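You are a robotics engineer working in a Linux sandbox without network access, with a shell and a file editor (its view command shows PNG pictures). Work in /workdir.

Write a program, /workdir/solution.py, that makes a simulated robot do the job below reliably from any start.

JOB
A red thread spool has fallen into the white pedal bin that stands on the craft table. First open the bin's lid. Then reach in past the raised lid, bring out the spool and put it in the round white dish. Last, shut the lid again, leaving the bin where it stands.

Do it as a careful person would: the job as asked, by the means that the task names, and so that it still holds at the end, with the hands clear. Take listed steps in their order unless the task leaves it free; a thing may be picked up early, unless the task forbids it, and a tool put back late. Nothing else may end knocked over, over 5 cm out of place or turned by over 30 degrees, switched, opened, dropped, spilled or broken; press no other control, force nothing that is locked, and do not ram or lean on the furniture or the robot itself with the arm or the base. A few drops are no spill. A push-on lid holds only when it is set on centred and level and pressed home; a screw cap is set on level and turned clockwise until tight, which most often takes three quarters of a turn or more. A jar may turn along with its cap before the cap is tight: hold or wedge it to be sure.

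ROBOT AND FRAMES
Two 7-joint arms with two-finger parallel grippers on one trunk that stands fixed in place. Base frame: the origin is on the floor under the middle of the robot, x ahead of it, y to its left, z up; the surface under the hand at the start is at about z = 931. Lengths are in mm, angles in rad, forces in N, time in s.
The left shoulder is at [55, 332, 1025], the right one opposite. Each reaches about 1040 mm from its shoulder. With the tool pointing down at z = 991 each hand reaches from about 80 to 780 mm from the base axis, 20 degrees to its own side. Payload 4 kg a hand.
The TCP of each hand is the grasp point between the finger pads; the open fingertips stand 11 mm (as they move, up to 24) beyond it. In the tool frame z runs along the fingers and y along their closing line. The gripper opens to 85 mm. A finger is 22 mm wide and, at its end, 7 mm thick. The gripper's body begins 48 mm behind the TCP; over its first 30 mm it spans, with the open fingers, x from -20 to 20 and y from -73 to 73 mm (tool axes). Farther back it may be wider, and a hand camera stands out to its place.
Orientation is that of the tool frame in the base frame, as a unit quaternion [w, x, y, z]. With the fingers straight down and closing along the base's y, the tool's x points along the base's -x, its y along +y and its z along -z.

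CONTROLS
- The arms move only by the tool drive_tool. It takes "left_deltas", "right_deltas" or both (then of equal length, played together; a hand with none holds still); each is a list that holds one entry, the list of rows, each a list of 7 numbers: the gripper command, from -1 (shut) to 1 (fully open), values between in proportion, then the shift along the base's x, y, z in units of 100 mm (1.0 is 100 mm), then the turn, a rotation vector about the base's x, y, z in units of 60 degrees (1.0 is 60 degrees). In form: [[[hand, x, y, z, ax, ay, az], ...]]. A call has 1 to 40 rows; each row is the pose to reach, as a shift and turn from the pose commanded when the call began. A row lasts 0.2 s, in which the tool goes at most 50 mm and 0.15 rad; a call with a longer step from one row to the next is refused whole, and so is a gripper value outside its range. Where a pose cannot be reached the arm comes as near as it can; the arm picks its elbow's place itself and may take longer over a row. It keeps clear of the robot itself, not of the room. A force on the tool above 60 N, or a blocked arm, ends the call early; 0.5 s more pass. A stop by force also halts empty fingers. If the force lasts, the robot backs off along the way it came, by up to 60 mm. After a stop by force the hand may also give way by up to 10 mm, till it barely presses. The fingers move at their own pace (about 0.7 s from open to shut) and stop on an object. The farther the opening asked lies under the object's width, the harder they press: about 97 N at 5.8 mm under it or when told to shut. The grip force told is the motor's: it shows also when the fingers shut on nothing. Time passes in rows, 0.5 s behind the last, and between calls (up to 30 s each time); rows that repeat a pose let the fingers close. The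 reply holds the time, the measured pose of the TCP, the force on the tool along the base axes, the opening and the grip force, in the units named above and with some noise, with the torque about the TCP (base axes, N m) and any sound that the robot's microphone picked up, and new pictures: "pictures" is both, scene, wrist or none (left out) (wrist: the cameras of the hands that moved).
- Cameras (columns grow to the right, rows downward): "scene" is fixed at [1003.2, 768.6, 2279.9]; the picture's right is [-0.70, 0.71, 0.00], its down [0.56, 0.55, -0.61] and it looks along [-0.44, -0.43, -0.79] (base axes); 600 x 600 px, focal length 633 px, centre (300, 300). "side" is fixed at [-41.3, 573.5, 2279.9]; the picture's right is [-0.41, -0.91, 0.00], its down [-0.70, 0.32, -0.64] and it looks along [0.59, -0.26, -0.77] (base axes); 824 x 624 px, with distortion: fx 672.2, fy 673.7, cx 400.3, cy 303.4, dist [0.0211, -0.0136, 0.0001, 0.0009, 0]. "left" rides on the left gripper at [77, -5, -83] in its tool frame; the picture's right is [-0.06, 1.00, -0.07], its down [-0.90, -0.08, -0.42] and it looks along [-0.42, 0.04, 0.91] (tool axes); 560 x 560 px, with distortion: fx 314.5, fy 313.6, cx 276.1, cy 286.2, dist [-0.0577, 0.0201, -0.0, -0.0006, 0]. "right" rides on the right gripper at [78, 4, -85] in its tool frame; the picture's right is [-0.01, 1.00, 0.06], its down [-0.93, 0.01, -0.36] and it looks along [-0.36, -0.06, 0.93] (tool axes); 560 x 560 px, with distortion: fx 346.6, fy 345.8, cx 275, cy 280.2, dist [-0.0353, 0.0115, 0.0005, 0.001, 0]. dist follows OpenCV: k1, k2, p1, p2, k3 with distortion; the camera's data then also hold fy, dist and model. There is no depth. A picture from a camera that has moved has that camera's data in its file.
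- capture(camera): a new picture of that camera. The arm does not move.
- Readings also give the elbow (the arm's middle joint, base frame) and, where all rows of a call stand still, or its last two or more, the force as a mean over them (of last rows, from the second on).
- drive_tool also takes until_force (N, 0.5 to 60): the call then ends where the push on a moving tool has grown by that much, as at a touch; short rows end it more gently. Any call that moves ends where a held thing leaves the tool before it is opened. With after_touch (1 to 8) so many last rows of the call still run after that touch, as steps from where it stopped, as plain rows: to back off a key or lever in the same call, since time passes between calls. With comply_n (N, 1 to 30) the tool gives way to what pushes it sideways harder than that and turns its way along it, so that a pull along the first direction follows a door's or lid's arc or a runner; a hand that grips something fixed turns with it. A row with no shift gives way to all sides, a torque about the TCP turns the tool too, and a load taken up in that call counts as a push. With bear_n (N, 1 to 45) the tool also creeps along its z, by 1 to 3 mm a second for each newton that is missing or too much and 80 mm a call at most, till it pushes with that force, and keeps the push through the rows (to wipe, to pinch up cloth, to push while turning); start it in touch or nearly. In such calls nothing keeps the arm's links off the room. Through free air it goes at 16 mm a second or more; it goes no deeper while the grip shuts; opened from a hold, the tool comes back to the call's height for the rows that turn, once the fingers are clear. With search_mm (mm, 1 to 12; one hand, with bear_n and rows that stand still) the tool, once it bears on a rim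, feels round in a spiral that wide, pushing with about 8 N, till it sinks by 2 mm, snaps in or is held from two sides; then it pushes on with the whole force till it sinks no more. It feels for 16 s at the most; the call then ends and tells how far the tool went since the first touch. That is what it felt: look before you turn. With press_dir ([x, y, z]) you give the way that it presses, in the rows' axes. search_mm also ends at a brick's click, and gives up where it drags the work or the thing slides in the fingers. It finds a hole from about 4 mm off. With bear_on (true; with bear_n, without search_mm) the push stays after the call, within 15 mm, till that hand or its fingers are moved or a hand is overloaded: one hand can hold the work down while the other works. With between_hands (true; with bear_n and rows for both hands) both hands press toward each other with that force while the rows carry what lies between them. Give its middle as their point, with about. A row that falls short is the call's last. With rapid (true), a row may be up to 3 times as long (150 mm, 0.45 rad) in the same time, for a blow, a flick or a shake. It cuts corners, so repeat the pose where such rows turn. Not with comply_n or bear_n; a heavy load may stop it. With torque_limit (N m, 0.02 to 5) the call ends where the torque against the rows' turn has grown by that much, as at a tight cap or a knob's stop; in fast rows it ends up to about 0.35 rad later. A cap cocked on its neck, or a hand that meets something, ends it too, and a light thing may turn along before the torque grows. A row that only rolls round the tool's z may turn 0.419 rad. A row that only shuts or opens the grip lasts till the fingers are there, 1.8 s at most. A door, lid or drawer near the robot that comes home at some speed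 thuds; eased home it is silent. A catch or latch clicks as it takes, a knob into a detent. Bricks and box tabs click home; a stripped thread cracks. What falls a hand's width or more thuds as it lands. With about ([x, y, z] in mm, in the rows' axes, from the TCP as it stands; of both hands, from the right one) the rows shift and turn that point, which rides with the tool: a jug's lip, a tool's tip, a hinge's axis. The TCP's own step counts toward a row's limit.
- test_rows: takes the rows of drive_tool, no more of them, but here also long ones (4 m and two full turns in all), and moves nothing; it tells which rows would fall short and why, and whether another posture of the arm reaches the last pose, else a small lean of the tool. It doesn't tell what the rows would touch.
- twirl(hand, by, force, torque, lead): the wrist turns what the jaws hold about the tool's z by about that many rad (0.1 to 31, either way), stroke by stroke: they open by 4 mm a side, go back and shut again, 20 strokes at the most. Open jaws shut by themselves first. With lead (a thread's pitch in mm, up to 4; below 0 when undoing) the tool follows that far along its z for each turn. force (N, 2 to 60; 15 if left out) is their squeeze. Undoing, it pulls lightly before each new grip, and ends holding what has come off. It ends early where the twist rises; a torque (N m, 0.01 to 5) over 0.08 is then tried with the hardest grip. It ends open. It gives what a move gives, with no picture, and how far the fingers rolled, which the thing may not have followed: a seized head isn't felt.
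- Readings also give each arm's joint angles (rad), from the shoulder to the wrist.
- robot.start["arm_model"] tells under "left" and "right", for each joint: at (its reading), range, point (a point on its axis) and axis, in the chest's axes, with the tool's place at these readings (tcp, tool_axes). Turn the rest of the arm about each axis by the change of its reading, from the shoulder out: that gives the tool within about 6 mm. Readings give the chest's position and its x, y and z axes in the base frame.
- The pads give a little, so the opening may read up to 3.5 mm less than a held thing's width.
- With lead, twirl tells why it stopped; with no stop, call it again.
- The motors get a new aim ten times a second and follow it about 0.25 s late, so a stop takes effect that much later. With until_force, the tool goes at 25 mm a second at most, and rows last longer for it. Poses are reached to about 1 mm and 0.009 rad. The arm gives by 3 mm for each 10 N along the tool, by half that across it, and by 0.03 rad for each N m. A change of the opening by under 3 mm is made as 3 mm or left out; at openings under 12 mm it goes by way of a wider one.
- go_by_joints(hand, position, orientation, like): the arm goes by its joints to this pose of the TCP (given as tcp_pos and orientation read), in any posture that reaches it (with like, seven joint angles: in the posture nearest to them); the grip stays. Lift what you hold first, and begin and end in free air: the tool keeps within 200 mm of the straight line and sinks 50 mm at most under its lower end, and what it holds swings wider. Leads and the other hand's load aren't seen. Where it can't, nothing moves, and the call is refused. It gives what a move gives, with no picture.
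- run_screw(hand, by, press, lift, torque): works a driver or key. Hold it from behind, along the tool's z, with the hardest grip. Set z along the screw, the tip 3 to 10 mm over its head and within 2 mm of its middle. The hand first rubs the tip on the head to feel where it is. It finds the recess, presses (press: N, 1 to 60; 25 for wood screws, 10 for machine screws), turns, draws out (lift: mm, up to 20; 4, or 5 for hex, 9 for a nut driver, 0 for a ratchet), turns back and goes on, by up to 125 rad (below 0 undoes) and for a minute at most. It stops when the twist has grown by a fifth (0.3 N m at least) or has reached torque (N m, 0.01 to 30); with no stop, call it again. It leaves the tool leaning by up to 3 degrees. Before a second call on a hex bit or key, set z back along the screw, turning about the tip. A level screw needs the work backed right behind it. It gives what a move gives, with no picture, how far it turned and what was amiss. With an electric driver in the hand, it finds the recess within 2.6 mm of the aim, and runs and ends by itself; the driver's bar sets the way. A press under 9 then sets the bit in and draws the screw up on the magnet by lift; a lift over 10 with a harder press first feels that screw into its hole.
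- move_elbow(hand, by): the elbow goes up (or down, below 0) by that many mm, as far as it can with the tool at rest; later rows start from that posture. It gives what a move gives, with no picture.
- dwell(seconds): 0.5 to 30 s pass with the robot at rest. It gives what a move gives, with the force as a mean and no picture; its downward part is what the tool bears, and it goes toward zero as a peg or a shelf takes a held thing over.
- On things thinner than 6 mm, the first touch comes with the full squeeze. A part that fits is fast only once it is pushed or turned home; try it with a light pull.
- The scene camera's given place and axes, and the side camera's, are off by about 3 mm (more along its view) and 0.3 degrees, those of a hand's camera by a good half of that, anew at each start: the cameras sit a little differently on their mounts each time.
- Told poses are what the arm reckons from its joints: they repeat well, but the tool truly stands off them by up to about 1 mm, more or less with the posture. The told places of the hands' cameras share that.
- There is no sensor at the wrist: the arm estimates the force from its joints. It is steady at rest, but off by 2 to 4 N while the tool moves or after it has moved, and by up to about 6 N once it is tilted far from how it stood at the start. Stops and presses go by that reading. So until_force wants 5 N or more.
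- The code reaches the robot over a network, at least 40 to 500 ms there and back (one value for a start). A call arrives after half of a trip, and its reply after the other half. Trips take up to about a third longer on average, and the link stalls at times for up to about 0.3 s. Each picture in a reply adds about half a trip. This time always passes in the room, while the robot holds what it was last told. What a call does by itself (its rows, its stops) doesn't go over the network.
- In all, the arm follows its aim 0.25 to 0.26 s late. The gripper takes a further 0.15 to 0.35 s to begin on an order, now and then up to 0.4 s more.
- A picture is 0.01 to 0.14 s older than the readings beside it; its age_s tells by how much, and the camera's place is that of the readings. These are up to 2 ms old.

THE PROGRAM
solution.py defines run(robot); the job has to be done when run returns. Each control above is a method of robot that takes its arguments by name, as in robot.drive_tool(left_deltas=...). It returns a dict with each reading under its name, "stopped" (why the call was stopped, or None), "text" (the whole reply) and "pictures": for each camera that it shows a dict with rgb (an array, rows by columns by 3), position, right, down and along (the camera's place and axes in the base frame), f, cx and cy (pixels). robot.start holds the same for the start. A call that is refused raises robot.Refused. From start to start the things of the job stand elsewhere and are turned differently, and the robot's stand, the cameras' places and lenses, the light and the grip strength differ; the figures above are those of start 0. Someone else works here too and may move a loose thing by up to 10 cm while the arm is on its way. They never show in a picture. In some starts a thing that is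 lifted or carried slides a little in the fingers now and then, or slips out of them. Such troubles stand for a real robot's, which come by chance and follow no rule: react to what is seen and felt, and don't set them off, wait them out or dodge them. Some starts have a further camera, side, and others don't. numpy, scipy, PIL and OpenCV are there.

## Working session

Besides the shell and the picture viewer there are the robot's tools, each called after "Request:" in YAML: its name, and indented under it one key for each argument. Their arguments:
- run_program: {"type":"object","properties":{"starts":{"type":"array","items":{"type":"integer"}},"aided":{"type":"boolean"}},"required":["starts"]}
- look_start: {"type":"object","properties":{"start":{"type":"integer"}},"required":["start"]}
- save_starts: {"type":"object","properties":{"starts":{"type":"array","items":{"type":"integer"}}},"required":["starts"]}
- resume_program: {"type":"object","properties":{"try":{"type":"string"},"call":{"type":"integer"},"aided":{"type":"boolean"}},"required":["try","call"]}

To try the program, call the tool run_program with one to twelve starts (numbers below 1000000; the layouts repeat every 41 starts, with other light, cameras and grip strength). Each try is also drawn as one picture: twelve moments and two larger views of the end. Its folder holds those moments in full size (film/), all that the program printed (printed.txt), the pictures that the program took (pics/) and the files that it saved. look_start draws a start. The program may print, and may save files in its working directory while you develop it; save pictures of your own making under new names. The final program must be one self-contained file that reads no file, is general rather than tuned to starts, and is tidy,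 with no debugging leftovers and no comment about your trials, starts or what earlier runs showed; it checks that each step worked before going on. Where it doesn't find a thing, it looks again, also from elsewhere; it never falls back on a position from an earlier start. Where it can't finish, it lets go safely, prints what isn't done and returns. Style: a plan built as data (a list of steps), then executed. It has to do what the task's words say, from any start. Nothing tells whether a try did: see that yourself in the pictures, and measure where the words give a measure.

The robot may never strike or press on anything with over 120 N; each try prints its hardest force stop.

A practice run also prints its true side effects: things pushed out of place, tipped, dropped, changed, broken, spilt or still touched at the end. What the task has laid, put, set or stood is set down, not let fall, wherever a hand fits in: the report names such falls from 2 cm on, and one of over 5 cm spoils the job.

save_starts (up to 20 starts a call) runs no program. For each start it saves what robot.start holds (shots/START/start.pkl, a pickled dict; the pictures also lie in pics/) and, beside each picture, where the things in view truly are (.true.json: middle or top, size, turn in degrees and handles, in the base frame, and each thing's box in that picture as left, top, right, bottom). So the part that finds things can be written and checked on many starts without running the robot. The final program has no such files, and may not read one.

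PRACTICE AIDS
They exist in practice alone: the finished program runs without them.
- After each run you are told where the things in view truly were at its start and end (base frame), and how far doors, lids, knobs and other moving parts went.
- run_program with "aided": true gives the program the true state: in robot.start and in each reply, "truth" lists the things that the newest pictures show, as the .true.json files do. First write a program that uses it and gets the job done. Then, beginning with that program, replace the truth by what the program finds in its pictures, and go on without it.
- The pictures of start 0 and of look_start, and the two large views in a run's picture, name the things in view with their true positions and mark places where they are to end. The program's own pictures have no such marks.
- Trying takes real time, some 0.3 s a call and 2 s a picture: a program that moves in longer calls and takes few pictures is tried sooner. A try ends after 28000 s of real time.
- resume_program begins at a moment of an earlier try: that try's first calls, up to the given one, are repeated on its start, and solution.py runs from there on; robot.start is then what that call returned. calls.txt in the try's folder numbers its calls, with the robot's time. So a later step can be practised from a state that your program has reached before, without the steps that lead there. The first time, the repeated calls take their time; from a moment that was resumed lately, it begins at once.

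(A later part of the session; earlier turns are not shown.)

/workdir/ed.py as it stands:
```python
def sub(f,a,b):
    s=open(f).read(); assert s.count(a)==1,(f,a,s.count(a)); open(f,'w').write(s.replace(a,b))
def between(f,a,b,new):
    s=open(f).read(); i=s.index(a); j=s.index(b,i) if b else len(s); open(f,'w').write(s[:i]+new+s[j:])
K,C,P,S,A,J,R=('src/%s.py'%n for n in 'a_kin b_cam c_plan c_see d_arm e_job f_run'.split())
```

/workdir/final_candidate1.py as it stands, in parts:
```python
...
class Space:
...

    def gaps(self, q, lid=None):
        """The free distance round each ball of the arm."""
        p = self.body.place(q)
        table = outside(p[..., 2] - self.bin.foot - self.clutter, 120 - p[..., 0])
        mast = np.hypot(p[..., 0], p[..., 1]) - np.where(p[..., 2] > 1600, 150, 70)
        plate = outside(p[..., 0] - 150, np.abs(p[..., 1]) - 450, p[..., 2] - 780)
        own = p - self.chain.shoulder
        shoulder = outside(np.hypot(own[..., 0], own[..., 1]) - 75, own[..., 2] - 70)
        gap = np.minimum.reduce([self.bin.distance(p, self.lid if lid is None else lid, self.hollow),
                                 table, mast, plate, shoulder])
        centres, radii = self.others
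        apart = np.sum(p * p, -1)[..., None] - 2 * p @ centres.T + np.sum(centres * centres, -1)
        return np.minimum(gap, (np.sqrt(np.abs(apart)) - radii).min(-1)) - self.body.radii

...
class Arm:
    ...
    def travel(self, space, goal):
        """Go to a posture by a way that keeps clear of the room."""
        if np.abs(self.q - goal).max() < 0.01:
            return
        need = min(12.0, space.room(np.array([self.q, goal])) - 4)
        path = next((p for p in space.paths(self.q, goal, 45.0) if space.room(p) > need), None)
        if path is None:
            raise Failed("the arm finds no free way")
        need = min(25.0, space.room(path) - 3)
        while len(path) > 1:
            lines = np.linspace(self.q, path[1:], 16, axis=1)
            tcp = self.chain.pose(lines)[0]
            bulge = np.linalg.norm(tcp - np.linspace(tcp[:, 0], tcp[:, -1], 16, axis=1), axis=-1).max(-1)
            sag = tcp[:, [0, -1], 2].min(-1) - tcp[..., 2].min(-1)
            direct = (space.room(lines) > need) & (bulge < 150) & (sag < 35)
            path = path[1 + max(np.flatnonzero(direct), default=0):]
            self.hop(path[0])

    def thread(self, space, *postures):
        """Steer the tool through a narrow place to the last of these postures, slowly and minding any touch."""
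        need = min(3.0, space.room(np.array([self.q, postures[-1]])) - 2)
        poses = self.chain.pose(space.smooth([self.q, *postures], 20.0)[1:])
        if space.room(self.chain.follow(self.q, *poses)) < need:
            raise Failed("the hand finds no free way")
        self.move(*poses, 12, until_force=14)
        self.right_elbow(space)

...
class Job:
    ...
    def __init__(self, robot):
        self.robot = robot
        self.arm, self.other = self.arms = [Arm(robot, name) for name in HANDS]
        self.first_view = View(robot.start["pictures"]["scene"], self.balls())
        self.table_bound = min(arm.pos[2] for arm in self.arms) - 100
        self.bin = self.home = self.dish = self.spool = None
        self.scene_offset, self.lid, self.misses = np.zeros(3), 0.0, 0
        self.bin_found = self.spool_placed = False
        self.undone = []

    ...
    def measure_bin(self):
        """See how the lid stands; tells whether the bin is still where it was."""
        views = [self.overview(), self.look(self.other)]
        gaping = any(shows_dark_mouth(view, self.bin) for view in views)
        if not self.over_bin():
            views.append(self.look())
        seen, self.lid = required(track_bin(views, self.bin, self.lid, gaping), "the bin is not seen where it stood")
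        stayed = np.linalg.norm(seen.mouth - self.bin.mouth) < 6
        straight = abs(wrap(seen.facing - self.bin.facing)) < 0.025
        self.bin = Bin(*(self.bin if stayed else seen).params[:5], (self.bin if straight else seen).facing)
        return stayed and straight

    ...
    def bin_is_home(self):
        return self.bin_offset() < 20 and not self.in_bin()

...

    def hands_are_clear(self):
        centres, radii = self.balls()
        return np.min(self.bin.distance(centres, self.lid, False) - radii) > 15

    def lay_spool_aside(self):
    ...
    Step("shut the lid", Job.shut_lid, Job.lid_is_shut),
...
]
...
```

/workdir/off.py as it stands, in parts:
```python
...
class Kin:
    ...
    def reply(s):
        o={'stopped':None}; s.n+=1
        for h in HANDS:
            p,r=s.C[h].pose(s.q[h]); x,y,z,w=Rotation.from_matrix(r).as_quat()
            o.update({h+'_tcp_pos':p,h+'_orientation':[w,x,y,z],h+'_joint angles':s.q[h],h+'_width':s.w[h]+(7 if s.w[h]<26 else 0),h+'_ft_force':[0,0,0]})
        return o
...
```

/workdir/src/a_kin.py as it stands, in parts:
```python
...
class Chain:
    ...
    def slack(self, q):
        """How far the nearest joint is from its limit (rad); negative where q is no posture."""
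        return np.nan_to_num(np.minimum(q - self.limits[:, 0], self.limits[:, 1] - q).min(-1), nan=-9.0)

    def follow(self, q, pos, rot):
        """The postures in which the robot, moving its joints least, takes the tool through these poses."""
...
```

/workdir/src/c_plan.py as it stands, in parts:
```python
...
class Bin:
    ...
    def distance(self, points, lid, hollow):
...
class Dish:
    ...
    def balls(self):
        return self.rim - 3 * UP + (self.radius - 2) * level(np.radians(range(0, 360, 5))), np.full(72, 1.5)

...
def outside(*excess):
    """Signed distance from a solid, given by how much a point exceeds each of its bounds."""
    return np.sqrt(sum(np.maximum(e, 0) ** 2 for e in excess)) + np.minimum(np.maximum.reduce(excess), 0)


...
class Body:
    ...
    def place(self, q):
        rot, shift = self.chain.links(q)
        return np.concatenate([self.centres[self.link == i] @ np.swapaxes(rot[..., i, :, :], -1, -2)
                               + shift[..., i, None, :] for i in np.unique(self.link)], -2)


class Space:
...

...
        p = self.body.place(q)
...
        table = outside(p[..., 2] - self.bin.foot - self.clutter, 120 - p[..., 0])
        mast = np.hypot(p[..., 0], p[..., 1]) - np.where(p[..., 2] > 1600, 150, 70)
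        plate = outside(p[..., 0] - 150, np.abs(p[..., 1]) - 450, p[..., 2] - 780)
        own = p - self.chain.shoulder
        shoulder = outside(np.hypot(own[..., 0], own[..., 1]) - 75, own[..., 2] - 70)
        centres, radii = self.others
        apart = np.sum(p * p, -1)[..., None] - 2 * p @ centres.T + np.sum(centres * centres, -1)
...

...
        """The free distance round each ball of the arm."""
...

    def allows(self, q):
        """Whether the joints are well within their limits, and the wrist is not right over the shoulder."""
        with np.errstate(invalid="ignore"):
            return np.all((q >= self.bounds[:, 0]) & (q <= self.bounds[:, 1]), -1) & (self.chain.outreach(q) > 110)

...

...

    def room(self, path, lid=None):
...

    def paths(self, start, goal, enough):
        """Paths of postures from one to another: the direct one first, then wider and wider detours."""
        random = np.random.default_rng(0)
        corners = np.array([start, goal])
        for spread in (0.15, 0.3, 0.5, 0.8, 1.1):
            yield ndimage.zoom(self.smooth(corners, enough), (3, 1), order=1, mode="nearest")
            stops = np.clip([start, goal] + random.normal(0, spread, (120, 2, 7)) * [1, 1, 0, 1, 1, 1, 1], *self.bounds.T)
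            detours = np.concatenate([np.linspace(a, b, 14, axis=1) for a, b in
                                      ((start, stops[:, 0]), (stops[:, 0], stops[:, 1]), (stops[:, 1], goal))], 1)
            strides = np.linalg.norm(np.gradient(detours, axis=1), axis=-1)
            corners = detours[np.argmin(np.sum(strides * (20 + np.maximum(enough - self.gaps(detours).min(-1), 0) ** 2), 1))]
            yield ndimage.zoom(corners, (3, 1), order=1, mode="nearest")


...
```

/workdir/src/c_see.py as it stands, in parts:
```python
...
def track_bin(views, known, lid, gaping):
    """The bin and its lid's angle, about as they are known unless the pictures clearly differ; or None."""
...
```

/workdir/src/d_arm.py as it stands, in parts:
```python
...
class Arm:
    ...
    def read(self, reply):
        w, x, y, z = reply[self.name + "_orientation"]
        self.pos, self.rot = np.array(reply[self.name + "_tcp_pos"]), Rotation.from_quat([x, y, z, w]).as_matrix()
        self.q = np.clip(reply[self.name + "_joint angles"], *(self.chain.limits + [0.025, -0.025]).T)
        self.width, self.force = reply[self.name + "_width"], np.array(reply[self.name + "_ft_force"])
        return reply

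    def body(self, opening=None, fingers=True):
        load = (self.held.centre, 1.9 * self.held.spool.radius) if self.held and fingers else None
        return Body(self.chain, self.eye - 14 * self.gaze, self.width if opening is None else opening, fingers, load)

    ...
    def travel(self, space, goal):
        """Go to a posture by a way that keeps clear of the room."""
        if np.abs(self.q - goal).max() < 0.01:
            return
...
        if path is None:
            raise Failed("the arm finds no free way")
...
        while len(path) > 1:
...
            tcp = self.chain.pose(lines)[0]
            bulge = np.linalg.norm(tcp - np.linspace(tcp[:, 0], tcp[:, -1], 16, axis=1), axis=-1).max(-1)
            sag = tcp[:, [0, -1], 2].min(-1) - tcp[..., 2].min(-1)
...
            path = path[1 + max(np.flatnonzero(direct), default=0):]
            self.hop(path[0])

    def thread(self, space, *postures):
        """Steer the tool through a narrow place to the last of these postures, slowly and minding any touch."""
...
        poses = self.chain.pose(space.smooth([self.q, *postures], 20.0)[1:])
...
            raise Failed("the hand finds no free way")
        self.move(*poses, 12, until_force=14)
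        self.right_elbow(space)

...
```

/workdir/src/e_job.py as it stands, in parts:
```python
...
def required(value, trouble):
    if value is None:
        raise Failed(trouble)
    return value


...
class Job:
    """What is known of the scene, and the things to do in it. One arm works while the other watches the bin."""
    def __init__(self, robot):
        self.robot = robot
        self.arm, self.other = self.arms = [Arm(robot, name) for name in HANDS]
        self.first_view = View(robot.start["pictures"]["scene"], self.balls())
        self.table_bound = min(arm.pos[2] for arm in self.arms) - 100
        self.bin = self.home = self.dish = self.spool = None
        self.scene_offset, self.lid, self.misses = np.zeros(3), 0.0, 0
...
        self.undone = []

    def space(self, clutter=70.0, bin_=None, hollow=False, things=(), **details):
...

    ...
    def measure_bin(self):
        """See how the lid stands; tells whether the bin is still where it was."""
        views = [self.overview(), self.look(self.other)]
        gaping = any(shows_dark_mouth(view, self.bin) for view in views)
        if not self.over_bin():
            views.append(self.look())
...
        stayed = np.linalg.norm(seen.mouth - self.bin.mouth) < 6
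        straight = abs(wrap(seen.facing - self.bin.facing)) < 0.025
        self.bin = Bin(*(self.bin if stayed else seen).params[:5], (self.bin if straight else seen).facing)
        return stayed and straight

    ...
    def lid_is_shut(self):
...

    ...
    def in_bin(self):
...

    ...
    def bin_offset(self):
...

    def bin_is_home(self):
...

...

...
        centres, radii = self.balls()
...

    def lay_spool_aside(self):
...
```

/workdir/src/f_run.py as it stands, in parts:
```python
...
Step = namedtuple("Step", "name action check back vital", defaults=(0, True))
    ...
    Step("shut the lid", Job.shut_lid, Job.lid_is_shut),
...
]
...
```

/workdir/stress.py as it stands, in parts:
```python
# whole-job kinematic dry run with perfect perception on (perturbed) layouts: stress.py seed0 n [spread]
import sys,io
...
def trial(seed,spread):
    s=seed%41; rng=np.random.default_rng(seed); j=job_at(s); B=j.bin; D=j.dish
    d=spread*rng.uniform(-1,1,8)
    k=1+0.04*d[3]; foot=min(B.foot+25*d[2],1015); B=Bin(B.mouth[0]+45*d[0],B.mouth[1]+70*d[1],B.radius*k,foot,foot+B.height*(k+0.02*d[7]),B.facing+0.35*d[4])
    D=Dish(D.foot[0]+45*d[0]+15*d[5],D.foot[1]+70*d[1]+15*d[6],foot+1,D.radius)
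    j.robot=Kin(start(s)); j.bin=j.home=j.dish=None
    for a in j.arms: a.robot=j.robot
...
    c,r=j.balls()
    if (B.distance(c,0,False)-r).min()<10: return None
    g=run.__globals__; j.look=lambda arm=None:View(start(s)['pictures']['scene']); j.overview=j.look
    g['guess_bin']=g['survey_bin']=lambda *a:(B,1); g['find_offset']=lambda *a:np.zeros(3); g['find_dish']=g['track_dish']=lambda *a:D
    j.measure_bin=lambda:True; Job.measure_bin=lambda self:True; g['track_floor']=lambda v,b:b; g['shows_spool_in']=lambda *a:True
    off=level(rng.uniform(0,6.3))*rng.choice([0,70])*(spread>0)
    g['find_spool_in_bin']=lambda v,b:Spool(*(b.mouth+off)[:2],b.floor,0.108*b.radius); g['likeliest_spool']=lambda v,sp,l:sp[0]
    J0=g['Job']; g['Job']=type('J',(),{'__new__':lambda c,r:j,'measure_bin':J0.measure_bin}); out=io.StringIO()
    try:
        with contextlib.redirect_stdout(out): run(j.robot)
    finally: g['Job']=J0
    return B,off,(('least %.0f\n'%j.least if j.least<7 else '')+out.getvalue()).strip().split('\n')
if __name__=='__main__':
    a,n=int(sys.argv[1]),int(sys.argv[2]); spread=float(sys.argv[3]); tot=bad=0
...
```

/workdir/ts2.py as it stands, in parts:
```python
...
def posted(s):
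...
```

```bash
cd /workdir && python3 - <<'E'
from ed import *
between(P,"    def gaps(self, q, lid=None):","    def allows(",'''    def distances(self, q, lid=None):
        """How far each ball of the arm is from the bin, from the table, and from the rest of the robot."""
        p = self.body.place(q)
        bin_ = self.bin.distance(p, self.lid if lid is None else lid, self.hollow)
        table = outside(p[..., 2] - self.bin.foot - self.clutter, 120 - p[..., 0])
        mast = np.hypot(p[..., 0], p[..., 1]) - np.where(p[..., 2] > 1600, 150, 70)
        plate = outside(p[..., 0] - 150, np.abs(p[..., 1]) - 450, p[..., 2] - 780)
        own = p - self.chain.shoulder
        shoulder = outside(np.hypot(own[..., 0], own[..., 1]) - 75, own[..., 2] - 70)
        centres, radii = self.others
        apart = np.sum(p * p, -1)[..., None] - 2 * p @ centres.T + np.sum(centres * centres, -1)
        rest = np.minimum.reduce([mast, plate, shoulder, (np.sqrt(np.abs(apart)) - radii).min(-1)])
        return np.stack([bin_, table, rest]) - self.body.radii

    def gaps(self, q):
        """The free distance round each ball of the arm."""
        return self.distances(q).min(0)

''')
between(P,"    def room(self, path, lid=None):","    def paths(",'''    def margins(self, path, lid=None):
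        """The least of each of the distances along a path of postures; none where a joint meets its limit."""
        least = np.where(self.chain.slack(path) > 0.02, self.distances(path, lid).min(-1), -np.inf).min(-1)
        return np.moveaxis(least, 0, -1)

    def room(self, path, lid=None):
        return self.margins(path, lid).min(-1)

''')
sub(A,'''        need = min(12.0, space.room(np.array([self.q, goal])) - 4)
        path = next((p for p in space.paths(self.q, goal, 45.0) if space.room(p) > need), None)
''','''        need = np.minimum(12.0, space.margins(np.array([self.q, goal])) - 4)
        path = next((p for p in space.paths(self.q, goal, 45.0) if np.all(space.margins(p) > need)), None)
''')
sub(A,"need = min(25.0, space.room(path) - 3)","need = np.minimum(25.0, space.margins(path) - 3)")
sub(A,"direct = (space.room(lines) > need) &","direct = np.all(space.margins(lines) > need, -1) &")
sub(A,"lines = np.linspace(self.q, path[1:], 16, axis=1)","lines = np.linspace(self.q, path[1:], 24, axis=1)")
sub(A,"need = min(3.0, space.room(np.array([self.q, postures[-1]])) - 2)","need = np.minimum(3.0, space.margins(np.array([self.q, postures[-1]])) - 2)")
sub(A,"if space.room(self.chain.follow(self.q, *poses)) < need:","if np.any(space.margins(self.chain.follow(self.q, *poses)) < need):")
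sub(J,"self.bin_found = self.spool_placed = False","self.bin_found = self.bin_lost = self.spool_placed = False")
sub(J,'''        seen, self.lid = required(track_bin(views, self.bin, self.lid, gaping), "the bin is not seen where it stood")
''','''        found = track_bin(views, self.bin, self.lid, gaping)
        self.bin_lost = found is None
        seen, self.lid = required(found, "the bin is not seen where it stood")
''')
sub(J,"return self.bin_offset() < 20 and not self.in_bin()","return self.bin_offset() < 20 and not (self.bin_lost or self.in_bin())")
sub(J,'''    def hands_are_clear(self):
        centres, radii = self.balls()
        return np.min(self.bin.distance(centres, self.lid, False) - radii) > 15
''','''    def bin_is_left(self):
        centres, radii = self.balls()
        return self.lid_is_shut() and self.bin_is_home() and np.min(self.bin.distance(centres, self.lid, False) - radii) > 15
''')
sub(R,'''Step("leave the shut bin", Job.withdraw, lambda job: job.hands_are_clear() and job.lid_is_shut(), back=1),''','''Step("leave the bin shut and in its place", Job.withdraw, Job.bin_is_left, back=5),''')
# stress: also record the least gap to the bin in joint moves
sub('stress.py',"    c,r=j.balls()\n","""    j.least=99; gb=j.robot.go_by_joints
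    def go(hand,like,**k):
        b=j.arms[hand=='right'].body(); j.least=min(j.least,(j.bin.distance(b.place(np.linspace(j.robot.q[hand],like,40)),j.lid,True)-b.radii).min()+(8 if j.in_bin() else 0)); return gb(hand,like)
    j.robot.go_by_joints=go
    c,r=j.balls()
""")
sub('stress.py',"out.getvalue().strip().split","(('least %.0f\\n'%j.least if j.least<7 else '')+out.getvalue()).strip().split")
E
grep -n "gaps(" src/*.py | grep lid
python3 - <<'E'
import sys; sys.path.insert(0,'/workdir')
from ts2 import *
j=posted(34); q=np.array([1.42,0.79,-0.17,1.71,1.54,1.78,-0.91]); sp=j.space(); d=sp.distances(q); print(d.min(1)); i=d[2].argmin(); print(sp.body.link[i],sp.body.place(q)[i])
j.robot.q['left']=q; j.arm.read(j.robot.reply()); j.arm.aim=j.arm.pos,j.arm.rot
g=j.robot.go_by_joints
def go(hand,like,**k): print(sp.margins(np.linspace(j.robot.q[hand],like,40)),np.round(like,2)); return g(hand,like)
j.robot.go_by_joints=go
j.arm.travel(sp,np.array([-0.96,-0.27,0.04,2.31,-1.1,1.64,2.58]))
E
(timeout 500 python3 stress.py 0 21 0.25 > /tmp/s1.txt 2>&1 & timeout 500 python3 stress.py 21 20 0.25 > /tmp/s2.txt 2>&1; wait); tail -n 12 /tmp/s1.txt /tmp/s2.txt | cut -c1-260
```

```text
==> /tmp/s1.txt <==
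10 10 [ 618.3  316.8  125.6  876.1 1217.9   -2. ] off FAIL ['find the bin: operands could not be broadcast together with shapes (107,24,3) (107,16,3) ']
11 11 [ 581.6  359.   127.8  941.3 1296.5   -2. ] off FAIL ['find the bin: operands could not be broadcast together with shapes (107,24,3) (107,16,3) ']
12 12 [ 620.4  313.6  110.8  806.1 1123.8   -1.9]  FAIL ['find the bin: operands could not be broadcast together with shapes (107,24,3) (107,16,3) ']
13 13 [ 446.2  705.4  129.9 1000.9 1359.4   -2.4]  FAIL ['find the bin: operands could not be broadcast together with shapes (107,24,3) (107,16,3) ']
14 14 [ 698.4 -238.9  115.3  786.5 1098.4   -2.9] off FAIL ['find the bin: operands could not be broadcast together with shapes (107,24,3) (107,16,3) ']
15 15 [ 563.3  386.1  128.3  808.1 1133.6   -2.2]  FAIL ['find the bin: operands could not be broadcast together with shapes (107,24,3) (107,16,3) ']
16 16 [ 381.5  654.6  133.1  932.9 1307.1   -2. ]  FAIL ['find the bin: operands could not be broadcast together with shapes (107,24,3) (107,16,3) ']
17 17 [ 611.8  397.1  117.7  876.7 1241.2   -2.1]  FAIL ['find the bin: operands could not be broadcast together with shapes (107,24,3) (107,16,3) ']
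18 18 [ 709.7 -104.4  123.   852.3 1197.6   -2.5]  FAIL ['find the bin: operands could not be broadcast together with shapes (107,24,3) (107,16,3) ']
19 19 [ 632.2  296.9  120.9  947.2 1289.3   -2.4]  FAIL ['find the bin: operands could not be broadcast together with shapes (107,24,3) (107,16,3) ']
20 20 [ 555.1  485.6  137.6  925.3 1301.3   -2.4] off FAIL ['find the bin: operands could not be broadcast together with shapes (107,24,3) (107,16,3) ']
total 21 bad 21

==> /tmp/s2.txt <==
30 30 [ 594.1  370.5  128.7  894.9 1217.2   -2. ] off FAIL ['find the bin: operands could not be broadcast together with shapes (107,24,3) (107,16,3) ']
31 31 [ 414.1  686.9  134.9  979.2 1340.8   -1.7] off FAIL ['find the bin: operands could not be broadcast together with shapes (107,24,3) (107,16,3) ']
32 32 [ 560.4  394.5  124.6  882.5 1234.8   -2. ] off FAIL ['find the bin: operands could not be broadcast together with shapes (104,24,3) (104,16,3) ']
33 33 [ 339.7  704.4  131.4  933.1 1312.4   -2. ] off FAIL ['find the bin: operands could not be broadcast together with shapes (95,24,3) (95,16,3) ']
34 34 [ 536.    30.5  122.8  782.3 1073.8   -2.3] off FAIL ['find the bin: operands could not be broadcast together with shapes (107,24,3) (107,16,3) ']
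35 35 [ 570.4  367.5  111.5  897.4 1270.2   -2.4] off FAIL ['find the bin: operands could not be broadcast together with shapes (107,24,3) (107,16,3) ']
36 36 [ 688.8  201.4  136.2  949.9 1320.6   -1.7]  FAIL ['find the bin: operands could not be broadcast together with shapes (107,24,3) (107,16,3) ']
37 37 [ 619.6  382.7  116.5  791.6 1126.5   -2. ] off FAIL ['find the bin: operands could not be broadcast together with shapes (107,24,3) (107,16,3) ']
38 38 [ 574.7  494.2  143.9  948.8 1319.7   -1.9] off FAIL ['find the bin: operands could not be broadcast together with shapes (107,24,3) (107,16,3) ']
39 39 [ 507.   582.4  141.   961.4 1321.1   -2.1]  FAIL ['find the bin: operands could not be broadcast together with shapes (107,24,3) (107,16,3) ']
40 40 [ 604.2  426.8  109.   857.5 1166.3   -1.9] off FAIL ['find the bin: operands could not be broadcast together with shapes (107,24,3) (107,16,3) ']
total 20 bad 20Traceback (most recent call last):
  File "<stdin>", line 3, in <module>
  File "/workdir/ts2.py", line 13, in posted
    j.give_way_to(j.arm); return j
    ~~~~~~~~~~~~~^^^^^^^
  File "src/e_job.py", line 58, in give_way_to
    self.face(self.bin.mouth - 30 * UP, np.array([x + 300, 1.25 * y, self.bin.top + 170]))
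    ~~~~~~~~~^^^^^^^^^^^^^^^^^^^^^^^^^^^^^^^^^^^^^^^^^^^^^^^^^^^^^^^^^^^^^^^^^^^^^^^^^^^^^
  File "src/e_job.py", line 82, in face
    self.arm.travel(space, required(self.arm.vantage(space, target, place), "the hand finds no place to look from"))
    ~~~~~~~~~~~~~~~^^^^^^^^^^^^^^^^^^^^^^^^^^^^^^^^^^^^^^^^^^^^^^^^^^^^^^^^^^^^^^^^^^^^^^^^^^^^^^^^^^^^^^^^^^^^^^^^^
  File "src/d_arm.py", line 127, in travel
    bulge = np.linalg.norm(tcp - np.linspace(tcp[:, 0], tcp[:, -1], 16, axis=1), axis=-1).max(-1)
                           ~~~~^~~~~~~~~~~~~~~~~~~~~~~~~~~~~~~~~~~~~~~~~~~~~~~~
ValueError: operands could not be broadcast together with shapes (107,24,3) (107,16,3) 
```

```bash
cd /workdir && ls && cat mk.sh && cat src/d_arm.py
```

```text
anom.sh
cal.py
data.py
dry.py
ed.py
exp
fc.py
final_candidate1.py
gap.py
hand.pkl
mk.sh
mont.py
off.py
pics
runs
shots
solution.py
src
src_aided_bak
start0
stress.py
t1.py
t2.py
tb.py
td.py
tm.py
tn.py
ts.py
ts2.py
tt.py
xlib.py
#!/bin/bash
# mk.sh [exp files...]
cat src/*.py "$@" > solution.py


# ---------------------------------------------------------------- moving

Hold = namedtuple("Hold", "spool centre axis")   # the spool's centre and axis in the tool's axes


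class Arm:
    """One arm of the robot: its readings and its moves."""

    def __init__(self, robot, name):
        self.robot, self.name, self.held = robot, name, None
        self.chain = Chain(robot.start["arm_model"][name], np.array(robot.start["chest position"]))
        self.read(robot.start)
        self.aim, self.opening = (self.pos, self.rot), min(self.width, 85.0)
        view = View(robot.start["pictures"][name])
        self.eye, self.gaze = (view.eye - self.pos) @ self.rot, view.axes[2] @ self.rot
        self.mount = find_mount(view, self.pos, self.rot, self.width)

    def read(self, reply):
        w, x, y, z = reply[self.name + "_orientation"]
        self.pos, self.rot = np.array(reply[self.name + "_tcp_pos"]), Rotation.from_quat([x, y, z, w]).as_matrix()
        self.q = np.clip(reply[self.name + "_joint angles"], *(self.chain.limits + [0.025, -0.025]).T)
        self.width, self.force = reply[self.name + "_width"], np.array(reply[self.name + "_ft_force"])
        return reply

    def body(self, opening=None, fingers=True):
        load = (self.held.centre, 1.9 * self.held.spool.radius) if self.held and fingers else None
        return Body(self.chain, self.eye - 14 * self.gaze, self.width if opening is None else opening, fingers, load)

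    def balls(self):
        body = self.body()
        return body.place(self.q), body.radii

    def look(self, arms):
        picture = self.robot.capture(camera=self.name)["pictures"][self.name]
        if self.mount is None and not self.held:
            self.mount = find_mount(View(picture), self.pos, self.rot, self.width)
        view = View(picture, arms)
        if self.mount is not None:
            view.eye += self.mount @ view.axes
        return view

    def drive(self, pos, rot, pace=40.0, **options):
        """Take the tool through these poses at `pace` mm a row; tells why it stopped early, if it did."""
        pos = np.vstack([self.aim[0], pos])
        rot = Rotation.from_matrix([self.aim[1], *np.broadcast_to(rot, (len(pos) - 1, 3, 3))])
        strides = np.maximum(np.linalg.norm(np.diff(pos, axis=0), axis=1) / pace,
                             (rot[1:] * rot[:-1].inv()).magnitude() / min(0.12, pace / 150))
        along = np.append(0, np.cumsum(strides + 1e-6))
        marks = np.linspace(0, along[-1], int(np.ceil(along[-1])) + 1)[1:]
        for part in np.array_split(marks, np.ceil(len(marks) / 40)):
            places = np.column_stack([np.interp(part, along, c) for c in pos.T])
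            frames = Slerp(along, rot)(part).as_matrix()
            rows = np.column_stack([np.full(len(part), self.opening / 42.5 - 1), (places - self.aim[0]) / 100,
                                    turn_between(self.aim[1], frames) / np.radians(60)])
            reply = self.read(self.robot.drive_tool(**{self.name + "_deltas": [rows.tolist()]}, **options))
            if reply["stopped"]:
                self.aim = self.pos, self.rot
                return reply["stopped"]
            self.aim = places[-1], frames[-1]
        slack = 6 + np.linalg.norm(self.force)
        return None if np.linalg.norm(self.pos - pos[-1]) < slack else "the hand fell short"

    def move(self, pos, rot, pace=40.0, **options):
        trouble = self.drive(pos, rot, pace, **options)
        if trouble:
            raise Failed(trouble)

    def open_to(self, opening):
        self.opening = float(opening)
        self.drive(*self.aim)

    def grip(self, spool, centre, axis):
        """Shut the fingers on the spool, whose centre and axis these are; open them again if they miss it."""
        opening = self.opening
        self.open_to(max(spool.span - 11, 13))
        if abs(self.width - spool.span) < 7:
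            self.held = Hold(spool, (centre - self.pos) @ self.rot * [1, 0, 1], axis @ self.rot)
        else:
            self.open_to(opening)

    def holds(self):
        if self.held and self.width < self.opening + 2:
            self.held = None
        return self.held is not None

    def let_go(self):
        self.held = None
        self.open_to(self.width + 14)

    def draw_back(self, distance):
        self.move(self.aim[0] - distance * self.aim[1][:, 2], self.aim[1], 8)

    def swing_joints(self, q):
        pos, rot = self.chain.pose(q)
        x, y, z, w = Rotation.from_matrix(rot).as_quat().tolist()
        try:
            reply = self.read(self.robot.go_by_joints(hand=self.name, position=pos.tolist(),
                                                      orientation=[w, x, y, z], like=q.tolist()))
        except self.robot.Refused:
            return False
        self.aim = self.pos, self.rot
        if reply["stopped"]:
            raise Failed(reply["stopped"])
        return True

    def hop(self, q):
        """Go straight to a posture by the joints; where the robot won't, steer the tool the same way."""
        if not self.swing_joints(q):
            for part in np.split(np.linspace(self.q, q, 17)[1:], 4):
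                if not self.swing_joints(part[-1]):
                    self.move(*self.chain.pose(part))

    def travel(self, space, goal):
        """Go to a posture by a way that keeps clear of the room."""
        if np.abs(self.q - goal).max() < 0.01:
            return
        need = np.minimum(12.0, space.margins(np.array([self.q, goal])) - 4)
        path = next((p for p in space.paths(self.q, goal, 45.0) if np.all(space.margins(p) > need)), None)
        if path is None:
            raise Failed("the arm finds no free way")
        need = np.minimum(25.0, space.margins(path) - 3)
        while len(path) > 1:
            lines = np.linspace(self.q, path[1:], 24, axis=1)
            tcp = self.chain.pose(lines)[0]
            bulge = np.linalg.norm(tcp - np.linspace(tcp[:, 0], tcp[:, -1], 16, axis=1), axis=-1).max(-1)
            sag = tcp[:, [0, -1], 2].min(-1) - tcp[..., 2].min(-1)
            direct = np.all(space.margins(lines) > need, -1) & (bulge < 150) & (sag < 35)
            path = path[1 + max(np.flatnonzero(direct), default=0):]
            self.hop(path[0])

    def thread(self, space, *postures):
        """Steer the tool through a narrow place to the last of these postures, slowly and minding any touch."""
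        need = np.minimum(3.0, space.margins(np.array([self.q, postures[-1]])) - 2)
        poses = self.chain.pose(space.smooth([self.q, *postures], 20.0)[1:])
        if np.any(space.margins(self.chain.follow(self.q, *poses)) < need):
            raise Failed("the hand finds no free way")
        self.move(*poses, 12, until_force=14)
        self.right_elbow(space)

    def right_elbow(self, space):
        """Bring the elbow back on top where steering the tool has swung it aside."""
        q = self.chain.solve(*self.aim)
        if abs(self.chain.upper * np.sin(self.q[1]) * np.sin(self.q[2])) > 28 and space.room(np.linspace(self.q, q, 9)) > 3:
            self.swing_joints(q)

    def vantage(self, space, target, place):
        """A posture in which the hand camera, near that place, has the target in view above the fingers."""
        sight = target - place
        farther, swerve, nod, roll = grid((0.7, 0.85, 1, 1.2, 1.5), np.radians((-90, -65, -45, -25, -10, 0, 10, 25, 45, 65, 90)),
                                          np.radians((-30, -20, -10, 0, 10, 20, 30, 45)), np.radians(range(-150, 151, 30)))
        rot = hanging(azimuth(sight) + swerve, np.arccos(-unit(sight)[2]) - nod)
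        eye = target - np.linalg.norm(sight) * farther[:, None] * rot[..., 2]
        rot = rot @ turn(UP, roll) @ tool_frame(self.gaze + [0.22, 0, 0], np.eye(3)[0]).T
        cost = 0.04 * np.linalg.norm(eye - place, axis=1) + 15 * np.abs(nod) + 5 * np.abs(roll)
        found = space.choose(eye - rot @ self.eye, rot, cost, 45.0)
        return found[1] if found and found[2] > 15 else None
```

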